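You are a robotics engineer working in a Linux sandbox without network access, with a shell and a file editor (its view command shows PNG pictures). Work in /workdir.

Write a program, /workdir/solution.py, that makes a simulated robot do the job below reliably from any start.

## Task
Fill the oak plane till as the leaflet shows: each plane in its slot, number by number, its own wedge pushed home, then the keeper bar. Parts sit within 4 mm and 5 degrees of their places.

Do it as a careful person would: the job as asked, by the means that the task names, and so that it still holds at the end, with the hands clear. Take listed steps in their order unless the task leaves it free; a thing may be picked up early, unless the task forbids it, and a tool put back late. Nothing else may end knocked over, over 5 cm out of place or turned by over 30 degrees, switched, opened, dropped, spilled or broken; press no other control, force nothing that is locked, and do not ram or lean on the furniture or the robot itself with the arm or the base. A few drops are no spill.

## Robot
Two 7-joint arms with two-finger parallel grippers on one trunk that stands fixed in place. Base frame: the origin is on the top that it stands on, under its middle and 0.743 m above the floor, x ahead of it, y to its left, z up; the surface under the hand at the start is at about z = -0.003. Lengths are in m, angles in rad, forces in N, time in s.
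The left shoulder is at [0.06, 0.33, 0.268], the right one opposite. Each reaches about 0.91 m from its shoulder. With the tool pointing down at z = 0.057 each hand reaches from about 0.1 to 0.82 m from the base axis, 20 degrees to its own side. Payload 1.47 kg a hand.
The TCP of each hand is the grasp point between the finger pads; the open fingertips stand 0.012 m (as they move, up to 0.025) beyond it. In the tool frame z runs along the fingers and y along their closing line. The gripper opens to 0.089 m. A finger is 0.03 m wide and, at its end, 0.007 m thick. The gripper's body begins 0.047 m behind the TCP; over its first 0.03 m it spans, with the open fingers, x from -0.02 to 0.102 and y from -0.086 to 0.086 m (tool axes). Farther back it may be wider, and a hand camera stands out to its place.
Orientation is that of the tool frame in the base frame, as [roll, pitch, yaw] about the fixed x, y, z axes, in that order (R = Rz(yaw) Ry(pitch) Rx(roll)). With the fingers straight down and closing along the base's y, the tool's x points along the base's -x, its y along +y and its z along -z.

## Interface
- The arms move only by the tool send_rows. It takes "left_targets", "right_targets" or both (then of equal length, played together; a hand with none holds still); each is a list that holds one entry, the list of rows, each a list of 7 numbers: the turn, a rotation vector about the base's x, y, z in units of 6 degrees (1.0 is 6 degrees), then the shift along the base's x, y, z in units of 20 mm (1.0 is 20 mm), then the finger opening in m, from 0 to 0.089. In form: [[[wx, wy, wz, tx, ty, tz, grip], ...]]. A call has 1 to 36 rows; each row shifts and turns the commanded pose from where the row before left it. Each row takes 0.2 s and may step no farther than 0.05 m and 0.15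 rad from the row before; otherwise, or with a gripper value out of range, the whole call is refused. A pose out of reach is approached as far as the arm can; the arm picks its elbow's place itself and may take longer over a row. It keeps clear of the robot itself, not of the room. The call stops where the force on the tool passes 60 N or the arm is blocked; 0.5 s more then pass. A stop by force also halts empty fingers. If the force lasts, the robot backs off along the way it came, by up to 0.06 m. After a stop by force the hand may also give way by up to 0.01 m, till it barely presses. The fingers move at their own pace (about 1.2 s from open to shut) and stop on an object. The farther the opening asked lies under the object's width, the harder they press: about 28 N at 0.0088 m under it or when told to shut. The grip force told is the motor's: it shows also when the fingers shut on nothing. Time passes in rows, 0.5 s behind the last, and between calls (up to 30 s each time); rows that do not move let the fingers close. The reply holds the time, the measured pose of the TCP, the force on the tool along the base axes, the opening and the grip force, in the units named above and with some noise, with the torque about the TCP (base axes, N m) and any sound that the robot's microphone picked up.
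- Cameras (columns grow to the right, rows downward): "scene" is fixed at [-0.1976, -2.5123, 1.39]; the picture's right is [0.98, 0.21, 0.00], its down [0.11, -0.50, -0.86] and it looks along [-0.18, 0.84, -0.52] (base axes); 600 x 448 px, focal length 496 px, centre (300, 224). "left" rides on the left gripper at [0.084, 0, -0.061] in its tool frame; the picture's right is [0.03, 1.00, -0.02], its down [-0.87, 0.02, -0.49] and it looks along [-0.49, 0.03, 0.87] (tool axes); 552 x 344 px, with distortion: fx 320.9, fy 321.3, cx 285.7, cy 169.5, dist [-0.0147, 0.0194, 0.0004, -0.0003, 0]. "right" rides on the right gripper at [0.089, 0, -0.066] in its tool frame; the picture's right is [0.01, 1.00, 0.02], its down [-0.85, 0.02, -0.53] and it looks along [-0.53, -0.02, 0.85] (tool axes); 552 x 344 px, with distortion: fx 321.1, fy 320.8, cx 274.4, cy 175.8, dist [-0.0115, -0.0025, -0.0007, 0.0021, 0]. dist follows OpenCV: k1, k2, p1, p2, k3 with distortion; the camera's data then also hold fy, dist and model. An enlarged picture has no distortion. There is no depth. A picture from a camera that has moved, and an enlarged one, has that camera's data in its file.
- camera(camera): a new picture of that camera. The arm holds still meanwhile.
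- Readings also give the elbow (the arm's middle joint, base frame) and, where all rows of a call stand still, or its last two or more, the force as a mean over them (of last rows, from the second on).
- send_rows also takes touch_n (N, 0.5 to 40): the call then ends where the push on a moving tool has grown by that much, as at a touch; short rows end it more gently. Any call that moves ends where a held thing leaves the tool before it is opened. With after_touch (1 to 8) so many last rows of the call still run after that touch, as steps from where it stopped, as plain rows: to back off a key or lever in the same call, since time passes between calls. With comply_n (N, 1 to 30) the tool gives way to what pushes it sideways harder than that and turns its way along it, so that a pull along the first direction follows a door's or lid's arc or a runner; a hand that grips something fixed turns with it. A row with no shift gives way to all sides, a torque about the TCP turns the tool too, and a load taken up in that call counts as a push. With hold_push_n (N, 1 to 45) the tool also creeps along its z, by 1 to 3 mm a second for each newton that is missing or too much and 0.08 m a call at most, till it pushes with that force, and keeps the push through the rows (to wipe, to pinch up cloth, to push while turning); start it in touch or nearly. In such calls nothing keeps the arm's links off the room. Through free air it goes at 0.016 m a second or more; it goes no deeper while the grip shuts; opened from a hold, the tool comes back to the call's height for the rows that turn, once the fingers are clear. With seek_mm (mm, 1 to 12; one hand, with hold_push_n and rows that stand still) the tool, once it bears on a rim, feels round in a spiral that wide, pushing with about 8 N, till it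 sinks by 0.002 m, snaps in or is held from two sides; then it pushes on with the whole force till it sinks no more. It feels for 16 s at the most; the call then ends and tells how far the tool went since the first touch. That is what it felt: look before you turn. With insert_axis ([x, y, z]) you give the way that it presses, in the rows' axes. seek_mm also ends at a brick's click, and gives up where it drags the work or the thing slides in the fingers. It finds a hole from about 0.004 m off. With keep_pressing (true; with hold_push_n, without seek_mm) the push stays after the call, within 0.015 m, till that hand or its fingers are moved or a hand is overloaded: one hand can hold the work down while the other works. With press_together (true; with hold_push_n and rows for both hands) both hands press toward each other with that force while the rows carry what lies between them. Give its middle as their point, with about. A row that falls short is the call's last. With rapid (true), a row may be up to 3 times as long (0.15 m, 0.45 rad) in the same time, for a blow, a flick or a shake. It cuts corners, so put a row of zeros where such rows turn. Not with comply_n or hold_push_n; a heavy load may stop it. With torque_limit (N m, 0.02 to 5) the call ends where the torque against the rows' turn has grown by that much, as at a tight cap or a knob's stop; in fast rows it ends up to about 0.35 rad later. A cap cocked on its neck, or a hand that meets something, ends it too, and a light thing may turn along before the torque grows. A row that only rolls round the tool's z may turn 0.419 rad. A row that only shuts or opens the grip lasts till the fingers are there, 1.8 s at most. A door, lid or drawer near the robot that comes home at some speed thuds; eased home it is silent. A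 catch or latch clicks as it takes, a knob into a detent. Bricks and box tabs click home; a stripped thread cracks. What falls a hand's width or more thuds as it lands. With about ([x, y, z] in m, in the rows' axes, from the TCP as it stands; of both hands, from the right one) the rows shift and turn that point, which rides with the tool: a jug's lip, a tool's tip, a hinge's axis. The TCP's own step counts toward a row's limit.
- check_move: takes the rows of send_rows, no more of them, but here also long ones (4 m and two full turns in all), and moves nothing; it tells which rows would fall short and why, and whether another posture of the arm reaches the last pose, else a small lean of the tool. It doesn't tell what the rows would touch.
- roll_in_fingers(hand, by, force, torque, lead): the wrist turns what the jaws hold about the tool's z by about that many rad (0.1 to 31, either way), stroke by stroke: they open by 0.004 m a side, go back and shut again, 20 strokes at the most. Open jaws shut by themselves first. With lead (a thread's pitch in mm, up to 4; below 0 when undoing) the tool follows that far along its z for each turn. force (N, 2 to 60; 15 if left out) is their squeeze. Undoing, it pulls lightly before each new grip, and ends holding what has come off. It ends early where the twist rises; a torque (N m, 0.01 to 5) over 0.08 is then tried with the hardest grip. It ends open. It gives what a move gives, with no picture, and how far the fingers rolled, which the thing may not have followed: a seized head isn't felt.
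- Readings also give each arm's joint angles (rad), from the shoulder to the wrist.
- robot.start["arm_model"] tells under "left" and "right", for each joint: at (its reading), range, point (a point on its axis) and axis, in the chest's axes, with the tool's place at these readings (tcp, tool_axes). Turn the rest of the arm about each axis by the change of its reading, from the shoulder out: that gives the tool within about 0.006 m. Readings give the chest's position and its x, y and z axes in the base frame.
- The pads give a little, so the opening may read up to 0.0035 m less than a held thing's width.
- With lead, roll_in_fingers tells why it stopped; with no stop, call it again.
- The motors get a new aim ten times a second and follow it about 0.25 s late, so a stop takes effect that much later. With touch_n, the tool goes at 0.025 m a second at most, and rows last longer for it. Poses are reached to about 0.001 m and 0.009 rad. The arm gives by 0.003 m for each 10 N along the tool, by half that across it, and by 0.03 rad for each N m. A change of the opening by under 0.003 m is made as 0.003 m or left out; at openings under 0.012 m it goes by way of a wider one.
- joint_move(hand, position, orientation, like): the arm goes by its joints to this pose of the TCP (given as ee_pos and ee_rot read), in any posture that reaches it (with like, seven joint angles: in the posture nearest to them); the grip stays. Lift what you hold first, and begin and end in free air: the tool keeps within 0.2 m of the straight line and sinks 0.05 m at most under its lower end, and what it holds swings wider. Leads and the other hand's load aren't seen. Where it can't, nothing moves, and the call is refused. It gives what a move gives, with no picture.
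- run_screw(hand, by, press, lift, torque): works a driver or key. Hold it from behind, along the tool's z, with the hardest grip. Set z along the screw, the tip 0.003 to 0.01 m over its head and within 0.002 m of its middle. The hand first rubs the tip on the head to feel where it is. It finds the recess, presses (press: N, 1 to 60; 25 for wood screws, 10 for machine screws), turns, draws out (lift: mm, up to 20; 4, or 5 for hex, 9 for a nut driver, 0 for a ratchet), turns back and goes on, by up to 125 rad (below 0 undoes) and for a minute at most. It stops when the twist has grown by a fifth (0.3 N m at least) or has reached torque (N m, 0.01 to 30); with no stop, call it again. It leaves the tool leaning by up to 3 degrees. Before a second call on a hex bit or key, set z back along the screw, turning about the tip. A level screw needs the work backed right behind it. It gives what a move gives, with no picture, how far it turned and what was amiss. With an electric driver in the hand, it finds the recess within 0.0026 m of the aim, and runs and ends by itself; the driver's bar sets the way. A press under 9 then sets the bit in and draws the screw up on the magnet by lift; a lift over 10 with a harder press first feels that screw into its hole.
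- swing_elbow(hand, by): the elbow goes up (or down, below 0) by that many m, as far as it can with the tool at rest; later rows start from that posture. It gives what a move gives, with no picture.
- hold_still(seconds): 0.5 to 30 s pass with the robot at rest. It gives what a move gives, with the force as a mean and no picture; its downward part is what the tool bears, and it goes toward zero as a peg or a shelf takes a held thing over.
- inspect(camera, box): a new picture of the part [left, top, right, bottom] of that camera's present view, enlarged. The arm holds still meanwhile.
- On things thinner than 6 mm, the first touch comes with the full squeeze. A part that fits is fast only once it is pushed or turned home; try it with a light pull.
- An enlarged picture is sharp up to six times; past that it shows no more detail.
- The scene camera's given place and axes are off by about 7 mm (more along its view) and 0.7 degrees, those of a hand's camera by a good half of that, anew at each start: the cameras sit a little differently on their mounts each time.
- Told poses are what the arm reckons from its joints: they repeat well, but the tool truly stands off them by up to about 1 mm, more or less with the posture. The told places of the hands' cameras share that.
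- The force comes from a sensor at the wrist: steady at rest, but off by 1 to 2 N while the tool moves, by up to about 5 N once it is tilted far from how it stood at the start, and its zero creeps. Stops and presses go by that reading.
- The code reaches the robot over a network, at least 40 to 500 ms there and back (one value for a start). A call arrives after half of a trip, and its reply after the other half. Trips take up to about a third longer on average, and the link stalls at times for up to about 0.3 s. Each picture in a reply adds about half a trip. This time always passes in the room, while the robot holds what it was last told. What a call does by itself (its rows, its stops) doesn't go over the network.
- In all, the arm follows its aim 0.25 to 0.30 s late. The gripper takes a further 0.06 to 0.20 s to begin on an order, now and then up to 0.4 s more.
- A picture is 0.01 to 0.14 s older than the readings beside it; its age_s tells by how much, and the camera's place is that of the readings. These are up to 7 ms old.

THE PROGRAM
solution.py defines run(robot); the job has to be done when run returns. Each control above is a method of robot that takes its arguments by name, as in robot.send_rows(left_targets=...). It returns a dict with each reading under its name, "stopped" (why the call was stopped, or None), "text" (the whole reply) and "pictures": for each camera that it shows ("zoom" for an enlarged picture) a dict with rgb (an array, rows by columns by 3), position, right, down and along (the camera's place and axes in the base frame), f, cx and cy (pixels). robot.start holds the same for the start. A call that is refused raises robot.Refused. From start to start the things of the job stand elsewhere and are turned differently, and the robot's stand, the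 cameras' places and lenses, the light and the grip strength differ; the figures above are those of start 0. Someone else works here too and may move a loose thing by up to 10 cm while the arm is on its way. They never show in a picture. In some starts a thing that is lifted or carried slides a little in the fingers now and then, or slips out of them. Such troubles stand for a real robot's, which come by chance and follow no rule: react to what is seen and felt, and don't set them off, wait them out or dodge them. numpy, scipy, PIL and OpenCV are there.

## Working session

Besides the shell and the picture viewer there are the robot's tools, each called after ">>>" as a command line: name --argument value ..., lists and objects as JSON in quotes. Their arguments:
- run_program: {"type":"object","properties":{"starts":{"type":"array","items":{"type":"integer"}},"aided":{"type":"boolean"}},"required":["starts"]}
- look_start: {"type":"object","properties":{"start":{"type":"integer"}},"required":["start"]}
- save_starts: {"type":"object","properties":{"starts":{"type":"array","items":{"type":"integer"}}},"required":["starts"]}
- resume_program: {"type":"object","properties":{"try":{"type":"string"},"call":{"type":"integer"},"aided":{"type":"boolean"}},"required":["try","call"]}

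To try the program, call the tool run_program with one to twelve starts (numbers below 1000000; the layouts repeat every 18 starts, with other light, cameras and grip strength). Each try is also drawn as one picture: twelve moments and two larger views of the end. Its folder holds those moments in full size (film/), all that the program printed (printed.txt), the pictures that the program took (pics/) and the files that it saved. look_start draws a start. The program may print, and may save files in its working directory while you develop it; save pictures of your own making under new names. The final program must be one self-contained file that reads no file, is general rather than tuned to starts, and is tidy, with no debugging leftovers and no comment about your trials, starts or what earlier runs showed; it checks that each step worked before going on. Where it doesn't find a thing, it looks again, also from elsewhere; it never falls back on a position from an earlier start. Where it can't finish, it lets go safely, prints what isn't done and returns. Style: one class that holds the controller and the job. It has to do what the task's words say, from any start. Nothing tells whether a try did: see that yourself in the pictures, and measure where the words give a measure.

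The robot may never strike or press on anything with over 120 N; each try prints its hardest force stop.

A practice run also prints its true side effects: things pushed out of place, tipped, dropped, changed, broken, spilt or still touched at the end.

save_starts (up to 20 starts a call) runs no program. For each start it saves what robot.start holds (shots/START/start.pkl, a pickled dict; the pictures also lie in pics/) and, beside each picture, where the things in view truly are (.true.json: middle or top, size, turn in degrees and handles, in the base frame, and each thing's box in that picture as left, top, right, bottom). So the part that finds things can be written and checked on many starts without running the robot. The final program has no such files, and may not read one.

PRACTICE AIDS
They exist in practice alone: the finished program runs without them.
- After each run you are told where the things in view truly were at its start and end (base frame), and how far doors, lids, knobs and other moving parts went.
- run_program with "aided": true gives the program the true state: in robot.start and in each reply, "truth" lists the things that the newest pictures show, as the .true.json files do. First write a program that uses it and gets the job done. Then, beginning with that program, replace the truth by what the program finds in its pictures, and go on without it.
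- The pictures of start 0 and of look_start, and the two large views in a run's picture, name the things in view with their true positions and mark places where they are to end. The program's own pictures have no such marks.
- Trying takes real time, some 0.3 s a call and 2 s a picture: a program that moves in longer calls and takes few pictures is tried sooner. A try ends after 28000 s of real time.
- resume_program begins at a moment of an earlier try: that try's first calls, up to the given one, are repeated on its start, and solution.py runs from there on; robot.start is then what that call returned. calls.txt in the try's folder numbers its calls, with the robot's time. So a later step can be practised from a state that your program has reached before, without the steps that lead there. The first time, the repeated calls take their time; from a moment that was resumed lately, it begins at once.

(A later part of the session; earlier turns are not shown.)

```bash
cd /workdir; cat src/a*.py src/b*.py
```

```text
"""Fills the oak plane till: the five planes, their wedges, then the keeper bar.

Things are found by fitting edge models of them to the pictures of the hand cameras. Poses are
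4 x 4 matrices in the base frame. The drawings are in mm at nominal size; their common scale,
the height of the top and the errors of the cameras are measured anew at each start.
"""
import itertools
from contextlib import suppress
from functools import partial
from types import SimpleNamespace as Record

import cv2
import numpy as np
from scipy.spatial.transform import Rotation

MM = 0.001
DEG = np.pi / 180
HANDS = ("left", "right")
UP = np.array([0.0, 0.0, 1.0])
DOWN = np.diag([-1.0, 1.0, -1.0])
WIDE_OPEN = 0.089
MAST = (-0.06, 0.0)
REACH = 0.85
CEILING = 0.3
LEAST_ELBOW_BEND = 0.95
HOVER = 0.022
GIVE = 0.00025
WALL_MARGIN = 0.005
UPPER_ARM_SPHERES = 4
HAND_SPHERES = 7
ATTEMPTS = 8

# The share of a thing's edges that a picture has to show, and the score that counts as a find.
SEEN = {"plane": 0.5, "wedge": 0.5, "keeper": 0.5, "till": 0.4}
SURE = 0.65
FOUND = 0.72

# From where the free hand watches a part go in: distance, yaw from straight across, and tilt.
VIEWS = {"plane": (0.3, 0, 45), "wedge": (0.28, 15, 50), "keeper": (0.36, 35, 45)}

# Grips: their places along the part and their depths (mm), each with how little it is liked, and their leans.
GRIPS = {"plane": ({along: abs(along) / 20 for along in range(-60, 61, 12)}, {24: 0, 18: 0.7, 13: 2.5}, range(-30, 31, 15)),
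         "wedge": ({4: 0, 22: 2}, {13: 0}, range(-40, 51, 10)),
         "blade": ({40: 0, 55: 0.5, 70: 1.5}, {13: 0, 8: 2}, range(-45, 31, 15)),
         "keeper": ({along: abs(along) / 12 for along in range(-80, 81, 20)}, {18: 0, 9: 2}, range(-30, 31, 15))}

# Planes: x runs from the heel, which bears the number, to the toe; z = 0 is the sole.
COLOURS = ("black", "orange", "cream", "red", "brown")
PLANE_WIDTHS = (20, 25, 30, 35, 40)
PLANE_HEIGHT = 68
MORTISE = (-24.0, -8.8)
BED_MOUTH = -22.0
BED_ANGLE = 55 * DEG

# Wedges: x runs from the middle of the head to the tip; z = 0 is the edge that lies on the bed.
WEDGE_WIDTHS = (8, 9.5, 11, 12.5, 14)
WEDGE_REACH = 108
HEAD_RADIUS = 11
HOME_DEPTH = 62.3
GROOVE_FLOOR = 8
REST_TOP = 14

# Till: x runs from the numbered rail to the pins, y to the left; z = 0 is its foot.
SLOT_X = 3.2
SLOT_Y = (108.0, 64.0, 15.0, -39.0, -98.0)
SLOT_FLOOR = 20
TILL_RIM = 42
POST_TOP = 88.7
PIN = (71.2, 128.8, 112)
KEEPER_HEIGHT = 14
FALLEN = (0, GROOVE_FLOOR, REST_TOP, TILL_RIM, SLOT_FLOOR + PLANE_HEIGHT)

# Colours against the green mat, as logarithms (red / green, green / blue, brightness), and their spread.
TINTS = {"black": ((0.21, -0.11, -0.7), (0.05, 0.08, 0.42)), "orange": ((0.55, 0.26, 0.05), (0.08, 0.17, 0.4)),
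         "cream": ((0.24, 0.0, 0.55), (0.05, 0.07, 0.35)), "red": ((0.8, -0.02, -0.1), (0.11, 0.18, 0.3)),
         "brown": ((0.38, 0.01, -0.12), (0.06, 0.1, 0.3)), "oak": ((0.32, 0.08, 0.3), (0.05, 0.08, 0.3)),
         "paper": ((0.16, -0.22, 0.7), (0.06, 0.1, 0.3)), "mat": ((0, 0, 0), (0.05, 0.08, 0.4))}


# ---------------------------------------------------------------- geometry

def turn(vector):
    return cv2.Rodrigues(np.asarray(vector, float))[0]


def turn_of(matrix):
    return cv2.Rodrigues(matrix[:3, :3])[0].ravel()


def frame(position=(0, 0, 0), rotation=np.eye(3)):
    pose = np.eye(4)
    pose[:3, :3] = rotation
    pose[:3, 3] = position
    return pose


def level(position, yaw):
    return frame(position, turn(yaw * UP))


def moved(pose, shift):
    return frame(pose[:3, 3] + shift, pose[:3, :3])


def raised(pose, height):
    return moved(pose, max(height - pose[2, 3], 0) * UP)


def close(first, second, millimetres, degrees):
    difference = inverse(first) @ second
    return norm(difference[:3, 3]) < millimetres * MM and norm(turn_of(difference)) < degrees * DEG


def inverse(pose):
    return np.linalg.inv(pose)


def apply(pose, points):
    return np.asarray(points) @ pose[:3, :3].T + pose[:3, 3]


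def heading(pose):
    return np.arctan2(pose[1, 0], pose[0, 0])


def wrap(angle):
    return (angle + np.pi) % (2 * np.pi) - np.pi


def norm(vectors):
    return np.linalg.norm(vectors, axis=-1)


def nudge(change):
    """A pose from three shifts and a rotation vector."""
    return frame(change[:3], turn(change[3:6]))


def pointing(yaw, lean=0.0):
    """The tool's orientation: its camera trails along yaw, and its fingers lean ahead by lean."""
    return turn(yaw * UP) @ turn([0, -lean, 0]) @ DOWN


def lean_and_yaw(pose):
    """Splits the tool's orientation into a lean from straight down (rotation vector) and a yaw."""
    axis = np.cross(-UP, pose[:3, 2])
    lean = axis / max(norm(axis), 1e-9) * np.arctan2(norm(axis), -pose[2, 2])
    return lean, heading(turn(-lean) @ pose[:3, :3] @ DOWN)


def between(start, goal, step, angle=0.14, long_way=False, bow=0.0, eased=False):
    """Tool poses along a line, ends included; it may bow out along x, and turn the long way round."""
    (lean, yaw), (last_lean, last_yaw) = lean_and_yaw(start), lean_and_yaw(goal)
    shift, tip, spin = (goal - start)[:3, 3], last_lean - lean, wrap(last_yaw - yaw)
    spin -= long_way * 2 * np.pi * np.sign(spin)
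    count = max(norm(abs(shift) + [np.pi * abs(bow), 0, 0]) / step, (norm(tip) + abs(spin)) / angle, 0.5)
    shares = np.linspace(0, 1, int(np.ceil(count)) + 1)
    if eased:
        shares = np.r_[0, np.cumsum(np.convolve(np.diff(shares), np.ones(3) / 3))]
    return np.array([frame(start[:3, 3] + t * shift + [bow * np.sin(np.pi * t), 0, 0],
                           turn(lean + t * tip) @ pointing(yaw + t * spin)) for t in shares])


def way_out(tool):
    """The most upward direction in which the fingers slide off what lies between them."""
    way = UP - tool[2, 1] * tool[:3, 1]
    return way / norm(way)


def as_spheres(points):
    return np.c_[points, np.zeros(len(points))]


def other_hand(hand):
    return HANDS[1 - HANDS.index(hand)]


def carried(poses, spheres):
    """Where spheres that ride with the tool are at each of its poses."""
    centres = spheres[:, :3] @ poses[:, :3, :3].transpose(0, 2, 1) + poses[:, None, :3, 3]
    return np.dstack([centres, np.tile(spheres[:, 3], (len(poses), 1))])


# ---------------------------------------------------------------- shapes

def rectangle(left, right, low, high):
    return [(left, low), (right, low), (right, high), (left, high)]


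def arc(x, y, radius, first, last, count):
    angles = np.linspace(first, last, count) * DEG
    return [(x + radius * np.cos(a), y + radius * np.sin(a)) for a in angles]


def prism(outline, axis, low, high):
    """A convex, anticlockwise outline drawn out along an axis.

    Gives its edges (two ends and the normals of the two faces) and its bounding planes.
    """
    corners = np.insert(np.array(outline, float), axis, 0, axis=1)
    sides = np.roll(outline, -1, axis=0) - np.array(outline)
    normals = np.insert(sides[:, ::-1] * [1, -1] / norm(sides)[:, None], axis, 0, axis=1)
    along = np.eye(3)[axis]
    low, high = sorted((low, high))
    edges = []
    for i, (a, b) in enumerate(zip(corners, np.roll(corners, -1, axis=0))):
        edges.append([a + low * along, b + low * along, normals[i], -along])
        edges.append([a + high * along, b + high * along, normals[i], along])
        edges.append([a + low * along, a + high * along, normals[i], normals[i - 1]])
    planes = np.vstack([np.c_[normals, (normals * corners).sum(1)], [*along, high], [*-along, -low]])
    return np.array(edges), planes


def box(x, y, z):
    return prism(rectangle(*sorted(x), *sorted(y)), 2, *z)


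def marking(outline, axis, height):
    """The rim of a hole in the face that lies at that height along the axis."""
    corners = np.insert(np.array(outline, float), axis, height, axis=1)
    normal = np.eye(3)[axis] * np.sign(height)
    return np.array([[a, b, normal, normal / 2] for a, b in zip(corners, np.roll(corners, -1, axis=0))])


def make_shape(prisms, markings=(), scale=1.0, step=10):
    """Joins prisms into a shape in metres: long lines, short edges, convex solids and points inside."""
    lines = np.concatenate([edges for edges, _ in prisms] + list(markings))
    pieces = []
    for a, b, first, second in lines:
        cuts = np.linspace(a, b, int(np.ceil(norm(b - a) / step)) + 1)
        pieces += [[p, q, first, second] for p, q in zip(cuts, cuts[1:])]
    edges = np.array(pieces)
    for _, planes in prisms:
        for out, back in ((2, 3), (3, 2)):
            beside = edges[:, :2].mean(1) + 0.3 * edges[:, out] - 0.05 * edges[:, back]
            edges = edges[(beside @ planes[:, :3].T > planes[:, 3]).any(1)]
    edges[:, :2] *= scale * MM
    lines[:, :2] *= scale * MM
    points = edges[:, :2].mean(1)
    low, high = lines[:, 0].min(0), lines[:, 0].max(0)
    solids = [planes * [1, 1, 1, scale * MM] for _, planes in prisms]
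    inside = low + (high - low) * (np.arange(1, 200)[:, None] * [0.8192, 0.6710, 0.5497] % 1)
    return Record(edges=edges, lines=lines, points=points, middle=(low + high) / 2, size=high - low,
                  solids=solids, core=inside[clearance(inside, solids) < -1.5 * MM][:24])


def till_shape(scale):
    rim, floor, neck = TILL_RIM, SLOT_FLOOR, TILL_RIM - 4
    front, back, side = SLOT_X - 96.4, SLOT_X + 96.4, 138
    prisms = [box((-114.3, 114.3), (-side, side), (0, floor)),
              prism([(-114.3, floor), (front, floor), (front, neck), (front - 2.5, rim), (-114.3, rim)],
                    1, -side, side),
              prism([(back, floor), (114.3, floor), (114.3, rim), (back + 2.5, rim), (back, neck)],
                    1, -side, side)]
    slots = [(y - width / 2 - 0.8, y + width / 2 + 0.8) for y, width in zip(SLOT_Y, PLANE_WIDTHS)]
    for right, left in zip([s[1] for s in slots] + [-side], [side] + [s[0] for s in slots]):
        outline = [(right, floor), (left, floor)]
        outline += [(left, rim)] if left == side else [(left, neck), (left - 2.5, rim)]
        outline += [(right, rim)] if right == -side else [(right + 2.5, rim), (right, neck)]
        prisms.append(prism(outline, 0, front, back))
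    for sign in (1, -1):
        prisms.append(box((PIN[0] - 12, PIN[0] + 12), (sign * 121.8, sign * 136.3), (rim, POST_TOP)))
        prisms.append(prism(arc(PIN[0], sign * PIN[1], 4, 0, 336, 15), 2, POST_TOP, PIN[2] - 2.5))
    floors = [marking(rectangle(front, back, *slot), 2, floor) for slot in slots]
    return make_shape(prisms, floors, scale, step=20)


def plane_shape(index, scale):
    half, slit, top = PLANE_WIDTHS[index] / 2, WEDGE_WIDTHS[index] / 2 + 0.55, PLANE_HEIGHT
    outline = [(-95, 0), (95, 0)] + arc(87, top - 8, 8, 0, 90, 5) + arc(-81, top - 14, 14, 90, 180, 5)
    holes = [marking(rectangle(*MORTISE, -slit, slit), 2, top)]
    holes += [marking(arc(20, 23, 10, 0, 315, 8), 1, y) for y in (half, -half)]
    return make_shape([prism(outline, 1, -half, half)], holes, scale, step=14)


def wedge_shape(index, scale):
    half = WEDGE_WIDTHS[index] / 2
    outlines = ([(25.3, 0), (WEDGE_REACH, 0), (WEDGE_REACH, 1.9), (25.3, 16.4)], rectangle(0, 25.3, 0, 11.4),
                arc(0, HEAD_RADIUS, HEAD_RADIUS, -90, 247.5, 16))
    return make_shape([prism(outline, 1, -half, half) for outline in outlines], scale=scale)


def keeper_shape(scale):
    outline = (arc(139, 8, 4, 0, 90, 5) + arc(-139, 8, 4, 90, 180, 5)
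               + arc(-139, -8, 4, 180, 270, 5) + arc(139, -8, 4, 270, 360, 5))
    holes = [marking(arc(x, 0, 4.8, 0, 330, 12), 2, z)
             for x in (PIN[1], -PIN[1]) for z in (KEEPER_HEIGHT, -0.01)]
    return make_shape([prism(outline, 2, 0, KEEPER_HEIGHT)], holes, scale, step=16)


def leaflet_shape(_scale):
    """The leaflet on its stand, which has one size; x runs from its lower edge to the back."""
    return make_shape([prism([(0, 0), (193, 0), (135, 265)], 1, -210, 210)], step=30)


def fingertip(opening):
    """How far the fingertips stand beyond the TCP: the fingers swing on links."""
    return np.sqrt(0.055 ** 2 - (opening / 2 - 0.009) ** 2) - 0.030


def finger_shape(opening):
    """The front ends of the fingers in the tool frame: a pad on a plate, either side."""
    tip, gap = fingertip(opening) / MM, opening / MM / 2
    prisms = []
    for half, end, radius, inner, outer in ((15, tip - 1, 2.5, 0.1, 1.4), (16, tip, 3, 1.4, 7.1)):
        outline = ([(-half, tip - 20), (half, tip - 20)] + arc(half - radius, end - radius, radius, 0, 90, 5)
                   + arc(radius - half, end - radius, radius, 90, 180, 5))
        prisms += [prism(outline, 1, sign * (gap + inner), sign * (gap + outer)) for sign in (1, -1)]
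    shape = make_shape(prisms, step=4.1)
    shape.edges = shape.edges[shape.points[:, 2] > (tip - 19) * MM]
    return shape


def finger_boxes(opening):
    """Boxes that cover the fingers in a picture."""
    tip, gap = fingertip(opening), opening / 2
    return [box((-0.017, 0.018), (sign * (gap - 0.0005), sign * (gap + thick)), (-0.07, end))
            for sign in (1, -1) for thick, end in ((0.009, tip + 0.001), (0.016, tip - 0.010), (0.04, tip - 0.04))]


def finger_solids(opening):
    return [planes for _, planes in finger_boxes(opening)]


def hand_spheres(opening, camera):
    """Spheres (x, y, z, radius) in the tool frame that stand for the fingers, gripper and camera."""
    tip, gap = fingertip(opening), opening / 2
    half = [(x, y, tip - depth, 0) for depth in np.arange(0, 0.051, 0.005)
            for x in np.linspace(-1, 1, 5) * (0.016 if depth else 0.014) for y in (gap, gap + 0.007 + 0.5 * depth)]
    half += [(0, gap + 0.024, tip - 0.061, 0.02), (0, gap / 2 + 0.035, -0.075, 0.024), (0, 0.02, -0.1, 0.04)]
    middle = [(0, 0, -0.135, 0.042), (0, 0, -0.17, 0.044), (0, 0, -0.205, 0.047), (0, 0, -0.24, 0.052),
              (-0.045, 0, -0.1, 0.026), (*apply(camera, [0, 0, -0.008]), 0.02), (0.07, 0, -0.1, 0.018)]
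    return np.vstack([half, np.array(half) * [1, -1, 1, 1], middle])


def arm_spheres(poses, places, radii=(0.055, 0.055, 0.055)):
    """Coarse spheres along an upper arm, forearm, wrist and hand, for each of the arm's postures."""
    links = ((1, 2, UPPER_ARM_SPHERES), (3, 5, 7), (5, 6, 2))
    arm = [np.insert(np.linspace(places[:, a], places[:, b], count, axis=1), 3, radius, axis=2)
           for (a, b, count), radius in zip(links, radii)]
    hand = np.array([(0, 0, -0.24, 0.05), (0, 0, -0.17, 0.045), (0, 0, -0.11, 0.05), (0.085, 0, -0.075, 0.025),
                     (0, 0.04, -0.055, 0.03), (0, -0.04, -0.055, 0.03), (0, 0, -0.01, 0.025)])
    return np.hstack(arm + [carried(poses, hand)])


def clearance(points, solids):
    """How far each point lies outside the solids, or a little less; below zero inside."""
    return np.min([(points @ s[:, :3].T - s[:, 3]).max(-1) for s in solids], axis=0)


def hidden(points, eye, solids):
    """Which points have one of the solids between them and the eye."""
    blocked = np.zeros(len(points), bool)
    for planes in solids:
        near = points @ planes[:, :3].T - planes[:, 3] + 0.2 * MM
        far = eye @ planes[:, :3].T - planes[:, 3] + 0.2 * MM
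        crossing = near / (near - far - 1e-12)
        enters = np.where(near > far, crossing, 0).max(1).clip(0, None)
        blocked |= enters < np.where(near <= far, crossing, 1).min(1).clip(None, 1)
    return blocked


# ---------------------------------------------------------------- pictures

def told_pose(picture):
    axes = np.array([picture["right"], picture["down"], picture["along"]]).T
    return frame(picture["position"], Rotation.from_matrix(axes).as_matrix())


def make_view(picture, **details):
    """A picture freed of distortion and grain, with its camera's data."""
    focal = np.array([picture["f"], picture.get("fy", picture["f"])], np.float32)
    centre = np.array([picture["cx"], picture["cy"]], np.float32) - 0.5
    image = np.asarray(picture["rgb"], np.float32)
    if "dist" in picture:
        lens = np.array([[focal[0], 0, centre[0]], [0, focal[1], centre[1]], [0, 0, 1]], float)
        maps = cv2.initUndistortRectifyMap(lens, np.array(picture["dist"]), None, lens, image.shape[1::-1], cv2.CV_32FC1)
        image = cv2.remap(image, *maps, cv2.INTER_CUBIC, borderMode=cv2.BORDER_REPLICATE).clip(0, 255)
    return Record(image=cv2.GaussianBlur(image, (0, 0), 0.7), focal=focal, centre=centre,
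                  told=told_pose(picture), **details)


def project(view, points):
    """Pixels of points that are given in the camera's frame."""
    return points[..., :2] / np.maximum(points[..., 2:], 1e-3) * view.focal + view.centre


def in_picture(view, pixels):
    return ((pixels > 3) & (pixels < np.array(view.image.shape[1::-1]) - 4)).all(-1)


def sample(image, pixels):
    grid = pixels.reshape(-1, pixels.shape[-2], 2).astype(np.float32)
    values = cv2.remap(image, grid, None, cv2.INTER_LINEAR, borderMode=cv2.BORDER_REPLICATE)
    return values.reshape(pixels.shape[:-1] + image.shape[2:])


def greenness(colours):
    return np.log(colours + 10) @ [-0.5, 1, -0.5]


def unobstructed(view, points, screens):
    """Which points of the camera's frame are seen; screens are solids with their poses there."""
    seen = in_picture(view, project(view, points))
    for solids, pose in screens:
        back = inverse(pose)
        seen[seen] = ~hidden(apply(back, points[seen]), back[:3, 3], solids)
    return seen


def facing(edges, eye):
    """Which edges show from the eye: creases on the near side, rounded faces at their outline."""
    sides = np.einsum("ij,ikj->ik", eye - edges[:, :2].mean(1), edges[:, 2:]) > 0
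    rounded = (edges[:, 2] * edges[:, 3]).sum(1) > 0.9
    return np.where(rounded, sides[:, 0] ^ sides[:, 1], sides.any(1))


def visible_edges(view, shape, pose, screens):
    """The ends of the short edges that are seen of a shape at that pose in the camera's frame."""
    eye = inverse(pose)[:3, 3]
    ends = shape.edges[facing(shape.edges, eye), :2]
    pixels = project(view, apply(pose, ends))
    ends = ends[in_picture(view, pixels).all(1) & (norm(pixels[:, 1] - pixels[:, 0]) > 0.7)]
    ends = ends[~hidden(ends.mean(1), eye, shape.solids)]
    return ends[unobstructed(view, apply(pose, ends.reshape(-1, 3)), screens).reshape(-1, 2).all(1)]


def firmness(contrast):
    """From a relative change of colour per pixel to a belief in an edge, 0 to 1."""
    return contrast ** 2 / (contrast ** 2 + 0.035 ** 2)


def scan(view, pixels, reach):
    """Looks for edges of the picture across each short edge, up to reach pixels either way.

    Edges of a rare direction, such as the ends of a long part, get more weight.
    """
    run = pixels[:, 1] - pixels[:, 0]
    normals = run[:, ::-1] * [-1, 1] / norm(run)[:, None]
    steps = np.arange(-np.ceil(reach) - 2, np.ceil(reach) + 3)
    along = np.linspace(0.1, 0.9, 7)[:, None, None]
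    grid = pixels[:, :1, None] + run[:, None, None] * along + normals[:, None, None] * steps[:, None]
    profile = sample(view.image, grid).mean(1)
    slope = norm(profile[:, 2:] - profile[:, :-2]) / 2
    before, here, after = slope[:, :-2], slope[:, 1:-1], slope[:, 2:]
    peak = (here > before) & (here >= after)
    offsets = steps[2:-2] + peak * 0.5 * (before - after) / np.minimum(before - 2 * here + after, -1e-6)
    weights = np.minimum(norm(run), 6) / 6
    directions = normals.T * weights @ normals / weights.sum() + 0.1 * np.eye(2)
    return Record(normals=normals, offsets=offsets, lengths=norm(run),
                  weights=weights * 0.7 * (normals @ inverse(directions) * normals).sum(1),
                  belief=peak * firmness(here / (profile[:, 2:-2].mean(2) + 25)))


def best_shift(scans, slopes, random):
    """A random search for the change of parameters that lays most edges on edges of the pictures."""
    count = slopes[0].shape[1]
    tries = np.zeros((1, count))
    for width in (1.2, 0.4, 0.15):
        tries = np.repeat(tries, 600 // len(tries), axis=0)
        tries[1:] += width * random.standard_normal((len(tries) - 1, count))
        score, total = np.zeros(len(tries)), 0.0
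        for found, slope in zip(scans, slopes):
            size = found.belief.shape[1]
            blur = max(0.8, 0.25 * width * np.median(norm(slope)))
            table = cv2.GaussianBlur(found.belief, (0, 1), blur) * blur * 2.5
            columns = np.rint(tries @ slope.T + size // 2).astype(int).clip(0, size - 1)
            score += np.minimum(table, 1)[np.arange(len(slope)), columns] @ found.weights
            total += found.weights.sum()
        tries = tries[np.argsort(0.002 * (tries ** 2).sum(1) - score / total)[:12]]
    return tries[0]


def align(place, spread, reaches, searches=0):
    """Finds the parameters that lay shapes on their pictures.

    place(parameters) lists (view, shape, pose in the camera's frame, screens); spread is how far
    each parameter is expected to be off. Random searches come first, then one robust
    least-squares step for each reach, the distance in mm within which an edge is looked for.
    """
    spread = np.asarray(spread, float)
    basis = np.diag(spread)[spread > 0]
    state = np.zeros(len(basis))
    random = np.random.default_rng(0)
    for reach in [None] * searches + list(reaches):
        nudged = [place(state @ basis + 1e-3 * row) for row in basis]
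        scans, slopes, rows = [], [], []
        for k, (view, shape, pose, screens) in enumerate(place(state @ basis)):
            ends = visible_edges(view, shape, pose, screens)
            if len(ends) < 3:
                continue
            points = apply(pose, ends)
            pixels = project(view, points)
            motion = np.stack([project(view, apply(n[k][2], ends)).mean(1) - pixels.mean(1) for n in nudged], 1) * 1e3
            if reach is None:
                span = min(3 * np.sqrt((motion ** 2).sum((1, 2))).mean() + 2, 150)
            else:
                span = max(1.6, reach * MM * view.focal[0] / points[..., 2].mean())
            found = scan(view, pixels, span)
            scans.append(found)
            slopes.append((motion * found.normals[:, None]).sum(2))
            nearest = np.arange(len(ends)), (found.belief * np.exp(-(found.offsets / span) ** 2)).argmax(1)
            weights = found.belief[nearest] * np.minimum(found.lengths, 12) / 12
            rows.append(np.c_[found.offsets[nearest], weights, np.full(len(ends), span / 2)])
        if not scans:
            break
        if reach is None:
            state += best_shift(scans, slopes, random)
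            continue
        slope, (offsets, weights, tolerance) = np.vstack(slopes), np.vstack(rows).T
        step = np.zeros_like(state)
        for _ in range(5):
            weighted = slope.T * weights / (1 + ((slope @ step - offsets) / tolerance) ** 2) ** 2
            step = np.linalg.solve(weighted @ slope + np.eye(len(state)), weighted @ offsets - state)
        state += step
    return state @ basis


def support(placed, tolerance=1.0):
    """The share of the visible edges that the pictures show within tolerance mm, and their amount."""
    found_weight, total = 0.0, 0.0
    for view, shape, pose, screens in placed:
        points = apply(pose, visible_edges(view, shape, pose, screens))
        if len(points):
            span = max(1.0, tolerance * MM * view.focal[0] / points[..., 2].mean())
            found = scan(view, project(view, points), 2 * span)
            found_weight += (found.belief * np.exp(-0.5 * (found.offsets / span) ** 2)).max(1) @ found.weights
            total += found.weights.sum()
    return found_weight / (total + 3), total


def prepare_search(view):
    """Adds the picture's straight lines, its edges in eight directions and its likeness to each colour."""
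    tone = np.log(view.image + 20)
    red, green, blue = cv2.split(tone)
    segments = [np.zeros((0, 2, 2))]
    for channel in (130 * (tone.mean(2) - 3.7), 128 + 300 * (red - green), 128 + 250 * (green - blue)):
        lines = cv2.createLineSegmentDetector(quant=1.0).detect(channel.clip(0, 255).astype(np.uint8))[0]
        if lines is not None:
            segments.append(lines.reshape(-1, 2, 2))
    view.segments = np.concatenate(segments)
    smooth = cv2.GaussianBlur(view.image, (0, 0), 0.8)
    shade = 8 * (smooth.mean(2, keepdims=True) + 25)
    across, down = (cv2.Sobel(smooth, cv2.CV_32F, *order) / shade for order in ((1, 0), (0, 1)))
    slopes = [norm(np.cos(a) * across + np.sin(a) * down) for a in np.arange(8, dtype=np.float32) * np.pi / 8]
    view.edge_maps = np.array([cv2.dilate(firmness((slopes[k - 4] - slopes[k]).clip(0, None)), np.ones((3, 3)))
                               for k in range(8)])
    tint = np.log(view.image + 5) @ np.array([[1, -1, 0], [0, 1, -1], [1 / 3] * 3], np.float32).T
    green = greenness(view.image)
    tint -= np.median(tint[green >= min(0.6 * np.percentile(green, 97), green.max())], axis=0)
    view.likeness = {colour: np.exp(-(tint - np.float32(middle)) ** 2 @ np.float32(spread) ** -2 / 8)
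                     for colour, (middle, spread) in TINTS.items()}
    return view


def rays_of_lines(view, camera):
    """The directions, in the base frame, to both ends of the picture's straight lines."""
    rays = np.dstack([(view.segments - view.centre) / view.focal, np.ones((len(view.segments), 2))])
    rays = rays @ camera[:3, :3].T
    return rays[(rays[..., 2] < -0.3).all(1)]


def poses_on_lines(view, camera, shape, rest, step):
    """Poses, resting like rest, in which a long edge of the shape lies on a line of the picture."""
    rays, eye, places = rays_of_lines(view, camera), camera[:3, 3], [np.zeros((0, 3))]
    lengths = norm(shape.lines[:, 1] - shape.lines[:, 0])
    for line in shape.lines[lengths > 0.8 * lengths.max()]:
        ends, normals = apply(rest, line[:2]), line[2:] @ rest[:3, :3].T
        length = norm((ends[1] - ends[0])[:2])
        for pair in (rays, rays[:, ::-1]):
            hits = eye[:2] + pair[..., :2] * ((ends[:, 2] - eye[2]) / pair[..., 2])[..., None]
            hits = hits @ [1, 1j]
            seen = abs(hits[:, 1] - hits[:, 0])
            way = (hits[:, 1] - hits[:, 0]) / seen
            spin = way * length / ((ends[1] - ends[0]) @ [1, 1j, 0])
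            toward = (eye @ [1, 1j, 0] - hits.mean(1)) / spin
            toward = np.c_[toward.real, toward.imag, np.full(len(toward), eye[2] - ends[0, 2])]
            keep = (seen > 0.3 * length) & (seen < 1.7 * length) & (toward @ normals.T > 0).any(1)
            slides = np.arange(-0.4 * length, 0.4 * length, step)
            origin = (hits.mean(1) - spin * (ends.mean(0) @ [1, 1j, 0]))[:, None] + way[:, None] * slides
            keep = keep[:, None] & (abs(slides) < abs(length - seen)[:, None] / 2 + 2 * step)
            places.append(np.c_[origin[keep].real, origin[keep].imag, np.angle(spin)[keep.nonzero()[0]]])
    places = np.vstack(places)
    places = places[np.unique(np.rint(places / (step / 2, step / 2, 0.02)) @ [1e7, 1e3, 1], return_index=True)[1]]
    poses = np.tile(np.eye(4), (len(places), 1, 1))
    poses[:, 0, 0] = poses[:, 1, 1] = np.cos(places[:, 2])
    poses[:, 1, 0], poses[:, 0, 1] = np.sin(places[:, 2]), -np.sin(places[:, 2])
    poses[:, :2, 3] = places[:, :2]
    return poses @ rest


def pixels_at(view, poses, points):
    """The pixels of a shape's points for each of many poses in the camera's frame."""
    poses, points = poses.astype(np.float32), points.astype(np.float32)
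    return project(view, points @ poses[:, :3, :3].transpose(0, 2, 1) + poses[:, None, :3, 3])


def cells(view, pixels):
    column, row = np.moveaxis((pixels + 0.5).clip(0, np.array(view.image.shape[1::-1], np.float32) - 1), -1, 0)
    return row.astype(int), column.astype(int)


def tint_votes(view, poses, thing):
    """For each pose how many points of the thing show in its colour, and how many are in view."""
    cell = cells(view, pixels_at(view, poses, thing.shape.core))
    return np.array([(view.likeness[thing.colour][cell] * view.free[cell]).sum(1), view.free[cell].sum(1)])


def edge_votes(view, poses, thing):
    """For each pose how many edges of the thing show in the picture, and how many should."""
    edges = thing.shape.edges[(thing.shape.edges[:, 2] * thing.shape.edges[:, 3]).sum(1) < 0.9]
    edges = edges[np.random.default_rng(0).permutation(len(edges))[:120]]
    first, second = (pixels_at(view, poses, edges[:, k]) for k in (0, 1))
    run, cell = second - first, cells(view, (first + second) / 2)
    direction = np.rint(np.arctan2(run[..., 1], run[..., 0]) * 8 / np.pi).astype(int) % 8
    eyes = inverse(poses)[:, :3, 3]
    front = [eyes @ edges[:, k].T > (edges[:, 0] * edges[:, k]).sum(1) for k in (2, 3)]
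    weights = (front[0] | front[1]) * view.free[cell] * np.minimum(np.hypot(run[..., 0], run[..., 1]), 6) / 6
    return np.array([(view.edge_maps[(direction, *cell)] * weights).sum(1), weights.sum(1)])
```

```bash
cd /workdir; cat src/c*.py src/d*.py
```

```text
# ---------------------------------------------------------------- the robot and its job

class TillFiller:
    """Controls both arms and does the job. A step that fails raises RuntimeError and is tried anew."""

    def __init__(self, robot):
        self.robot = robot
        self.readings = robot.start
        self.chest = np.array(robot.start["chest position"])
        self.arms = {hand: Record(**{key: np.array(value) for key, value in robot.start["arm_model"][hand].items()})
                     for hand in HANDS}
        self.mounts = {hand: inverse(self.tool(hand)) @ told_pose(robot.start["pictures"][hand]) for hand in HANDS}
        self.camera_errors = {hand: np.eye(4) for hand in HANDS}
        self.openings = {hand: WIDE_OPEN for hand in HANDS}
        self.aims = {hand: self.tool(hand) for hand in HANDS}
        self.held = {hand: None for hand in HANDS}
        self.parked = {hand: False for hand in HANDS}
        self.shunned = {hand: [] for hand in HANDS}
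        self.top, self.walls = -0.003, []
        self.first_views, self.finger_views, self.overviews = [], [], []
        self.till = self.new_thing("oak", "till", till_shape)
        self.leaflet = self.new_thing("paper", "leaflet", leaflet_shape)
        self.planes = [self.new_thing(colour, "plane", plane_shape, i) for i, colour in enumerate(COLOURS)]
        self.wedges = [self.new_thing(colour, "wedge", wedge_shape, i) for i, colour in enumerate(COLOURS)]
        self.keeper = self.new_thing("oak", "keeper", keeper_shape)
        self.parts = self.planes + self.wedges + [self.keeper]
        self.things = self.parts + [self.till, self.leaflet]
        self.set_scale(1.0)

    @staticmethod
    def new_thing(colour, kind, drawing, index=None):
        return Record(name=f"{colour} {kind}", kind=kind, index=index, colour=colour,
                      draw=drawing if index is None else partial(drawing, index),
                      pose=None, near=None, in_hand=None, done=False)

    def set_scale(self, scale):
        self.scale, self.unit = scale, scale * MM
        for thing in self.things:
            thing.shape = thing.draw(scale)

    # ------------------------------------------------------------ readings and kinematics

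    def tool(self, hand):
        rotation = Rotation.from_euler("xyz", self.readings[f"{hand}_ee_rot"])
        return frame(self.readings[f"{hand}_ee_pos"], rotation.as_matrix())

    def joints(self, hand):
        return np.array(self.readings[f"{hand}_joint angles"])

    def force(self, hand):
        return np.array(self.readings[f"{hand}_contact_force"])

    def gap(self, hand):
        return self.readings[f"{hand}_gripper_width"]

    def chain(self, hand, joints):
        """The tool's pose, and a point on each joint's axis and its direction."""
        arm, pose, points, axes = self.arms[hand], frame(self.chest), [], []
        for point, axis, angle in zip(arm.point, arm.axis, joints - arm.at):
            points.append(apply(pose, point))
            axes.append(pose[:3, :3] @ axis)
            rotation = turn(axis * angle)
            pose = pose @ frame(point - rotation @ point, rotation)
        return pose @ frame(arm.tcp, arm.tool_axes.T), np.array(points), np.array(axes)

    def track(self, hand, joints, poses, moving=np.ones(7)):
        """The joint angles with which the arm would follow the poses, or None."""
        angles = []
        for goal in poses:
            for _ in range(8):
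                pose, points, axes = self.chain(hand, joints)
                error = np.r_[goal[:3, 3] - pose[:3, 3], 0.3 * turn_of(goal[:3, :3] @ pose[:3, :3].T)]
                if norm(error) < 0.3 * MM:
                    break
                jacobian = np.vstack([np.cross(axes, pose[:3, 3] - points).T, 0.3 * axes.T]) * moving
                joints = joints + jacobian.T @ np.linalg.solve(jacobian @ jacobian.T + 1e-4 * np.eye(6), error)
            else:
                return None
            angles.append(joints)
        return np.array(angles)

    def posture(self, hand, goal):
        """The joint angles that reach a pose with the elbow up, or None."""
        arm = self.arms[hand]
        wrist = apply(goal, [0, 0, -0.25]) - arm.point[0]
        joints = np.array([np.sign(arm.axis[0, 2]) * np.arctan2(wrist[1], wrist[0]), 0, 0, 2, 0, np.pi - 2, 0])
        spin = lean_and_yaw(goal)[1] - lean_and_yaw(self.chain(hand, joints)[0])[1]
        joints[6] = -np.sign(arm.axis[6] @ arm.tool_axes[2]) * spin
        way = between(self.chain(hand, joints)[0], goal, 0.15, angle=0.5)
        angles = self.track(hand, joints, way, moving=np.arange(7) != 2)
        return None if angles is None else wrap(angles[-1])

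    # ------------------------------------------------------------ planning

    def body(self, hand, opening, load=None, in_hand=None):
        """Spheres in the tool frame for a hand and what it carries."""
        spheres = hand_spheres(opening, self.mounts[hand])
        if load is None:
            return spheres
        return np.vstack([spheres, as_spheres(apply(in_hand, load.shape.points))])

    def present_body(self, hand):
        load = self.held[hand]
        return self.body(hand, max(self.gap(hand), self.openings[hand]), load, load and load.in_hand)

    def room(self, spheres, ignored=()):
        """How far each sphere in the base frame is from the top, the walls and the things, up to 0.1 m."""
        centres, radii = spheres[..., :3], spheres[..., 3]
        free = np.minimum(0.1, centres[..., 2] - radii - self.top + 3 * MM)
        for wall in self.walls:
            free = np.minimum(free, centres @ wall[:3] - wall[3] - radii - WALL_MARGIN)
        for thing in self.things:
            if thing.pose is None or any(thing is other for other in ignored):
                continue
            local = apply(inverse(self.pose_of(thing)), centres)
            distance = norm((abs(local - thing.shape.middle) - thing.shape.size / 2).clip(0, None))
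            near = distance - radii < 0.03
            distance[near] = clearance(local[near], thing.shape.solids)
            free = np.minimum(free, distance - radii)
        return free

    def own_room(self, hand, poses, places, body, other_joints):
        """How far the forearm, the hand and its load stay from the robot's columns, mast and other arm."""
        other = other_hand(hand)
        fixed = [(*self.arms[side].point[0, :2], z, 0.068) for side in HANDS for z in np.arange(0, 0.3, 0.04)]
        fixed += [(*MAST, z, 0.06) for z in np.arange(0, 0.8, 0.05)]
        other_pose, other_places, _ = self.chain(other, self.joints(other) if other_joints is None else other_joints)
        spheres = np.vstack([fixed, arm_spheres(other_pose[None], other_places[None], (0.125, 0.075, 0.06))[0]])
        coarse = body[(body[:, 3] > 0) | (np.arange(len(body)) % 7 == 0)]
        moving = np.hstack([arm_spheres(poses, places)[:, UPPER_ARM_SPHERES:], carried(poses, coarse)])[:, :, None]
        return (norm(moving[..., :3] - spheres[:, :3]) - moving[..., 3] - spheres[:, 3]).min((1, 2))

    def leg(self, hand, angles, body, ignored, curve=None, other_joints=None):
        """A stretch of a move through these joint angles with the room it has; None if the arm can't."""
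        if angles is None:
            return None
        poses, places, _ = map(np.array, zip(*(self.chain(hand, joints) for joints in angles)))
        limits = self.arms[hand].range
        slack = np.minimum(angles - limits[:, 0], limits[:, 1] - angles).min(1)
        apart = self.own_room(hand, poses, places, body, other_joints)
        if slack[-1] < 0.04 or slack.min() < 0 or apart.min() < min(0, apart[0] - 5 * MM):
            return None
        if any(close(pose, poses[-1], 15, 8) for pose in self.shunned[hand]):
            return None
        ignored = [*ignored, self.held[hand]]
        room = np.minimum(self.room(carried(poses, body), ignored).min(1),
                          self.room(arm_spheres(poses, places)[:, :-HAND_SPHERES], ignored).min(1))
        return Record(goal=poses[-1], joints=angles[-1], apart=apart[-1], room=room, curve=curve)

    def stance(self, hand, pose, body, ignored=(), other_joints=None):
        """The arm holding its tool at a pose, as a leg; None if it can't do so without touching anything."""
        joints = self.posture(hand, pose)
        if joints is None or joints[3] < LEAST_ELBOW_BEND:
            return None
        leg = self.leg(hand, joints[None], body, ignored, other_joints=other_joints)
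        return leg if leg and leg.room[0] > 0 and leg.apart > 5 * MM else None

    def line(self, hand, joints, goal, body, ignored=(), **curve):
        """A leg on which the tool follows a line to the goal."""
        angles = self.track(hand, joints, between(self.chain(hand, joints)[0], goal, 0.015, **curve))
        return self.leg(hand, angles, body, ignored, curve)

    def swing(self, hand, joints, last, body, ignored):
        """A leg on which the joints turn evenly to the last angles."""
        count = int(abs((last - joints) * [4, 4, 3, 4, 2, 2, 1]).max() / 0.15) + 2
        return self.leg(hand, np.linspace(joints, last, count), body, ignored)

    def crossings(self, hand, joints, goal, body, ignored):
        """Ways across to the goal, each a list of legs: by the joints with an empty hand, else level."""
        last = self.posture(hand, goal)
        if last is None:
            return
        if not self.held[hand]:
            yield [self.swing(hand, joints, last, body, ignored)]
        for bow, long_way in itertools.product((0, -0.07, -0.14, 0.07), (False, True)):
            yield [self.line(hand, joints, goal, body, ignored, bow=bow, long_way=long_way)]
        hub = self.posture(hand, frame([0.33, 0.6 * self.arms[hand].point[0, 1], goal[2, 3]], pointing(np.pi)))
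        stops = [joints, np.r_[hub[:6], joints[6]], np.r_[hub[:6], last[6]], last]
        yield [self.swing(hand, a, b, body, ignored) for a, b in zip(stops, stops[1:])]

    def route(self, hand, goal, body, ignored=()):
        """Legs that lead up, across and down to the goal without touching anything, or None."""
        start, there = self.tool(hand), self.stance(hand, goal, body, ignored)
        if not there or there.room[0] < 2 * MM:
            return None
        lowest = min((body[:, :3] @ pose[2, :3] - body[:, 3]).min() for pose in (start, goal))
        height = max(start[2, 3], self.top + 0.1 - lowest if norm((goal - start)[:2, 3]) > 0.05 else 0)
        heights = np.unique(np.minimum(height + np.array([0, 0.025, 0.05, 0.08, 0.12, 0.18]), CEILING))
        for cramped, height in itertools.product((False, True), heights):
            rise = self.line(hand, self.joints(hand), raised(start, height), body, ignored)
            if not rise or rise.room.min() < min(0.012, rise.room[0] - MM):
                continue
            for legs in filter(all, self.crossings(hand, rise.joints, raised(goal, height), body, ignored)):
                wanted = min(0.02, legs[0].room[0] - MM, legs[-1].room[-1] - MM)
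                if wanted < 0.02 and not cramped:
                    break
                if min(leg.room.min() for leg in legs) >= wanted:
                    descent = self.line(hand, legs[-1].joints, goal, body, ignored)
                    if descent and descent.room.min() >= min(0.012, there.room[0] - MM):
                        return [rise, *legs, descent]
        return None

    # ------------------------------------------------------------ moving

    def rows(self, hand, poses):
        poses = [self.aims[hand], *poses]
        return [np.r_[turn_of(b[:3, :3] @ a[:3, :3].T) / (6 * DEG), (b - a)[:3, 3] / 0.02, self.openings[hand]].tolist()
                for a, b in zip(poses, poses[1:])]

    def note(self, hand, reply, aim):
        """Keeps the readings, and the commanded pose, which the arm meets only to about a millimetre."""
        self.readings = reply
        miss = inverse(aim) @ self.tool(hand)
        shift, spin = (error * max(0.2, 1 - play / (norm(error) + 1e-9))
                       for error, play in ((miss[:3, 3], 1.2 * MM), (turn_of(miss), 0.01)))
        self.aims[hand] = self.tool(hand) if reply["stopped"] else aim @ frame(shift, turn(spin))
        self.parked[hand] = False
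        load = self.held[hand]
        if load and (self.gap(hand) < 3 * MM or "left the tool" in (reply["stopped"] or "")):
            self.forget(load)
            self.held[hand] = None
            raise RuntimeError(f"the {load.name} slipped out of the {hand} hand")
        return reply["stopped"]

    def send(self, hand, poses, **options):
        """Moves the tool through the poses, a row each. Tells why it was stopped, if it was."""
        for part in np.array_split(poses, -(-len(poses) // 36)):
            reply = self.robot.send_rows(**{f"{hand}_targets": [self.rows(hand, part)]}, **options)
            if self.note(hand, reply, part[-1]):
                break
        return self.readings["stopped"]

    def glide(self, hand, goal, step=0.012, **options):
        """A straight move. Tells why it was stopped, if it was."""
        return self.send(hand, between(self.aims[hand], goal, step)[1:], **options)

    def move(self, hand, goal):
        """A straight move through free air."""
        if self.glide(hand, goal) or not close(self.tool(hand), goal, 6, 3):
            raise RuntimeError(f"the {hand} arm didn't get there: {self.readings['stopped'] or 'it fell short'}")

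    def swing_to(self, hand, leg):
        with suppress(self.robot.Refused):
            reply = self.robot.joint_move(
                hand=hand, position=leg.goal[:3, 3].tolist(), like=leg.joints.tolist(),
                orientation=Rotation.from_matrix(leg.goal[:3, :3]).as_euler("xyz").tolist())
            return self.note(hand, reply, leg.goal)
        return None

    def follow(self, hand, legs):
        """Goes along the legs and tells whether the arm got there. A goal that it declines is shunned."""
        for leg in legs:
            if close(self.aims[hand], leg.goal, 2, 1) and abs(leg.joints - self.joints(hand)).max() < 0.2:
                continue
            if leg.curve is None:
                stopped = self.swing_to(hand, leg)
            else:
                step = 0.04 if leg.room.min() > 0.015 else 0.015
                stopped = self.send(hand, between(self.aims[hand], leg.goal, step, eased=True, **leg.curve)[1:])
            if stopped or not close(self.tool(hand), leg.goal, 6, 3):
                self.shunned[hand].append(leg.goal)
                if stopped:
                    raise RuntimeError(f"the {hand} arm didn't get there: {stopped}")
                return False
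        return True

    def go(self, hand, goal):
        """Goes to a pose if it can be reached freely, and tells whether it was."""
        legs = self.route(hand, goal, self.present_body(hand))
        return legs is not None and self.follow(hand, legs)

    def travel(self, hand, goals):
        """Goes to the first of these poses that can be reached freely."""
        if not any(self.go(hand, goal) for goal in goals):
            raise RuntimeError(f"the {hand} arm has no free way")

    def set_fingers(self, hand, opening):
        if self.openings[hand] != opening:
            self.openings[hand] = float(np.clip(opening, 0, WIDE_OPEN))
            self.send(hand, [self.aims[hand]])

    def park(self, hand):
        """Takes a hand up and out of the way."""
        if not self.parked[hand]:
            side = self.arms[hand].point[0, 1]
            self.travel(hand, [frame([0.27, side * out, 0.48], pointing(-np.sign(side) * 100 * DEG))
                               for out in (1.5, 1.3, 1.1, 0.9)])
            self.parked[hand] = True

    # ------------------------------------------------------------ measuring

    def eye(self, hand):
        return self.tool(hand) @ self.mounts[hand] @ self.camera_errors[hand]

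    def camera_of(self, view):
        return view.told @ self.camera_errors[view.hand]

    def shoot(self, hand, around=None, margin=0.012):
        """A picture from a hand's camera, enlarged to the points around, if any are given."""
        if around is None:
            picture = self.robot.camera(camera=hand)["pictures"][hand]
        else:
            lens = self.robot.start["pictures"][hand]
            size = np.array(lens["rgb"].shape[1::-1])
            points = apply(inverse(self.eye(hand)), around)
            low, high = (((points[:, :2] + side) / points[:, 2:].clip(0.01) * lens["f"] + (lens["cx"], lens["cy"]))
                         for side in (-margin, margin))
            low = low.min(0).clip(0, size - 60)
            frame_box = np.r_[low, high.max(0).clip(low + 60, size)].astype(int).tolist()
            picture = self.robot.inspect(camera=hand, box=frame_box)["pictures"]["zoom"]
        return self.view_of(hand, picture)

    def view_of(self, hand, picture):
        tool = told_pose(picture) @ inverse(self.mounts[hand])
        other = other_hand(hand)
        return make_view(picture, hand=hand, fingers=[(tool, self.gap(hand)), (self.tool(other), self.gap(other))])

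    def vantage(self, hand, point, distance, yaw, tilt):
        """The tool pose from which the camera sees a point, tilted from straight down along yaw."""
        mount = self.mounts[hand]
        rotation = pointing(yaw, tilt + 5 * DEG - np.arctan2(-mount[0, 2], mount[2, 2]))
        return frame(point - distance * pointing(yaw, tilt)[:, 2] - rotation @ mount[:3, 3], rotation)

    def aim_camera(self, hand, point, distance, yaw, tilt):
        """Aims an empty hand's camera at a point, about from that distance and these angles (degrees)."""
        ways = itertools.product((0, 0.06, 0.12), (0, 20, -20, 40, -40, 65, -65, 90, -90, 180), (0, -12, 12, -25, 25))
        ways = sorted(ways, key=lambda way: way[0] / 0.05 + min(abs(way[1]) / 20, 3.5) + abs(way[2]) / 10)
        self.travel(hand, (self.vantage(hand, point, distance + farther, (yaw + aside) * DEG, (tilt + lower) * DEG)
                           for farther, aside, lower in ways))
        self.set_fingers(hand, WIDE_OPEN)

    def look_at(self, hand, point, distance, yaw, tilt):
        self.park(other_hand(hand))
        self.aim_camera(hand, point, distance, yaw, tilt)

    def nearest_hand(self, point):
        return "left" if point[1] > 0.11 else "right"

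    def pose_of(self, thing):
        """A thing's pose, be it at rest or in a hand."""
        for hand in HANDS:
            if self.held[hand] is thing:
                return self.tool(hand) @ thing.in_hand
        return thing.pose

    def middle_of(self, thing):
        return apply(self.pose_of(thing), thing.shape.middle)

    def outline_of(self, thing):
        return apply(self.pose_of(thing), thing.shape.points)

    def forget(self, thing):
        """Drops a pose that no longer holds, and keeps only where to begin looking."""
        if thing is self.till or thing.done:
            self.till.near = self.middle_of(self.till)
        elif thing.pose is not None:
            thing.near, thing.pose = self.middle_of(thing), None

    def move_till(self, pose):
        """Takes a new pose of the till, along with all that sits in it."""
        change = pose @ inverse(self.till.pose)
        for thing in self.things:
            if thing.done or thing is self.till:
                thing.pose = change @ thing.pose

    def screens(self, view, target=None):
        """The solids that may hide the target in a view, with their poses in the camera's frame."""
        to_camera = inverse(self.camera_of(view))
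        screens = [(finger_solids(opening), to_camera @ tool) for tool, opening in view.fingers]
        for thing in self.things:
            if thing is not target and thing.pose is not None:
                pose = to_camera @ self.pose_of(thing)
                if in_picture(view, project(view, apply(pose, thing.shape.points))).any():
                    screens.append((thing.shape.solids, pose))
        return screens

    def fit(self, thing, guess, views, spread, pivot=None, searches=1, reaches=(4, 2.5, 1.5, 1)):
        """Fits a thing's pose to views, the till's along with the planes that sit in it.

        The spread (mm, degrees) is in the axes of the pivot.
        """
        pivot = frame(apply(guess, thing.shape.middle)) if pivot is None else pivot
        members = [(thing, guess)] + [(plane, guess @ inverse(thing.pose) @ plane.pose)
                                      for plane in self.planes if plane.done and thing is self.till]
        setups = [(view, member.shape, inverse(self.camera_of(view)) @ pivot, inverse(pivot) @ pose,
                   self.screens(view, member)) for view in views for member, pose in members]

        def place(change):
            motion = nudge(change)
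            return [(view, shape, seen @ motion @ local, screens) for view, shape, seen, local, screens in setups]

        change = align(place, np.array(spread) * np.repeat([MM, DEG], 3), reaches, searches)
        share, amount = support(place(change))
        return Record(pose=pivot @ nudge(change) @ inverse(pivot) @ guess, share=share, amount=amount)

    def measure(self, thing, views, spread):
        """Takes a resting thing's pose anew from views, which have to show it about where it was."""
        found = self.fit(thing, thing.pose, views, spread, level(self.middle_of(thing), heading(thing.pose)))
        if found.share < SEEN[thing.kind]:
            self.forget(thing)
            raise RuntimeError(f"the {thing.name} isn't where it was")
        if thing is self.till:
            self.move_till(found.pose)
        thing.pose = found.pose

    def register(self, view, thing):
        """Corrects a view's camera so that it shows a thing exactly where that is taken to be."""
        found = self.fit(thing, thing.pose, [view], (0.8, 0.8, 0.5, 0.1, 0.1, 0.2), searches=0, reaches=(2, 1.2, 0.7))
        view.told = thing.pose @ inverse(found.pose) @ view.told

    def measure_in_hand(self, hand, views):
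        """Finds how a part sits in the fingers, between which it may slide and pitch."""
        part, tool, best = self.held[hand], self.tool(hand), None
        for play, pitch in ((2, 0), (6, 0), (12, 0), (12, 25), (12, -25)):
            guess = tool @ frame(rotation=turn([0, pitch * DEG, 0])) @ part.in_hand
            found = self.fit(part, guess, views, (play, 0.8, play, 0.3, play, 0.3), tool, 1 + play // 4, (2, 1.2, 0.7))
            if best is None or found.share > best.share + 0.03:
                best = found
            if best.share > SURE and play > 2:
                break
        if best.share < SEEN[part.kind]:
            raise RuntimeError(f"the {part.name} has shifted too far in the fingers")
        part.in_hand = inverse(tool) @ best.pose

    def calibrate_on_fingers(self, hand):
        """Finds where a camera truly sits from pictures of the fingertips, and returns these."""
        half = self.gap(hand) / 2
        views = [self.shoot(hand, apply(self.tool(hand), [[0.008, y, 0.002]]), 0.028) for y in (half, -half)]
        fingers = finger_shape(self.gap(hand))

        def place(start, shift=0):
            return [(view, fingers, inverse(self.mounts[hand] @ frame(start + shift)), []) for view in views]

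        starts = np.array(list(itertools.product((-6, 0, 6), (-6, 0, 6), (-18, -9, 0, 9, 18)))) * MM
        shifts = [start + align(partial(place, start), [0.003] * 3, (2, 1, 0.6, 0.4), searches=1) for start in starts]
        self.camera_errors[hand] = frame(max(shifts, key=lambda shift: support(place(shift), 0.3)[0]))
        return views

    def calibrate_on_till(self, finger_views, till_views):
        """Finds the cameras' errors, the common scale and the height of the top, all at once."""
        fingers = finger_shape(self.gap("left"))
        screens = [self.screens(view, self.till) for view in till_views]

        def unpack(change):
            errors, tills = {}, {}
            for hand, own in zip(HANDS, change[2:].reshape(2, 10)):
                errors[hand] = self.camera_errors[hand] @ nudge(own)
                tills[hand] = self.till.pose @ level(own[6:9] + change[0] * UP, own[9])
            return errors, tills, 1 + change[1]

        def place(change):
            errors, tills, growth = unpack(change)
            placed = [(view, fingers, inverse(self.mounts[view.hand] @ errors[view.hand]), []) for view in finger_views]
            for view, hiding in zip(till_views, screens):
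                pose = inverse(view.told @ errors[view.hand]) @ tills[view.hand] @ np.diag([growth] * 3 + [1])
                placed.append((view, self.till.shape, pose, hiding))
            return placed

        spread = [0.005, 0.03] + 2 * ([0.001] * 3 + [0.005] * 3 + [0.003, 0.003, 0.0001, 0.01])
        change = align(place, spread, (6, 4, 3, 2, 1.5, 1))
        self.camera_errors, tills, growth = unpack(change)
        self.top += change[0]
        self.till.pose = tills["left"]
        self.set_scale(self.scale * growth)
        return support(place(change)[len(finger_views):])[0]
```

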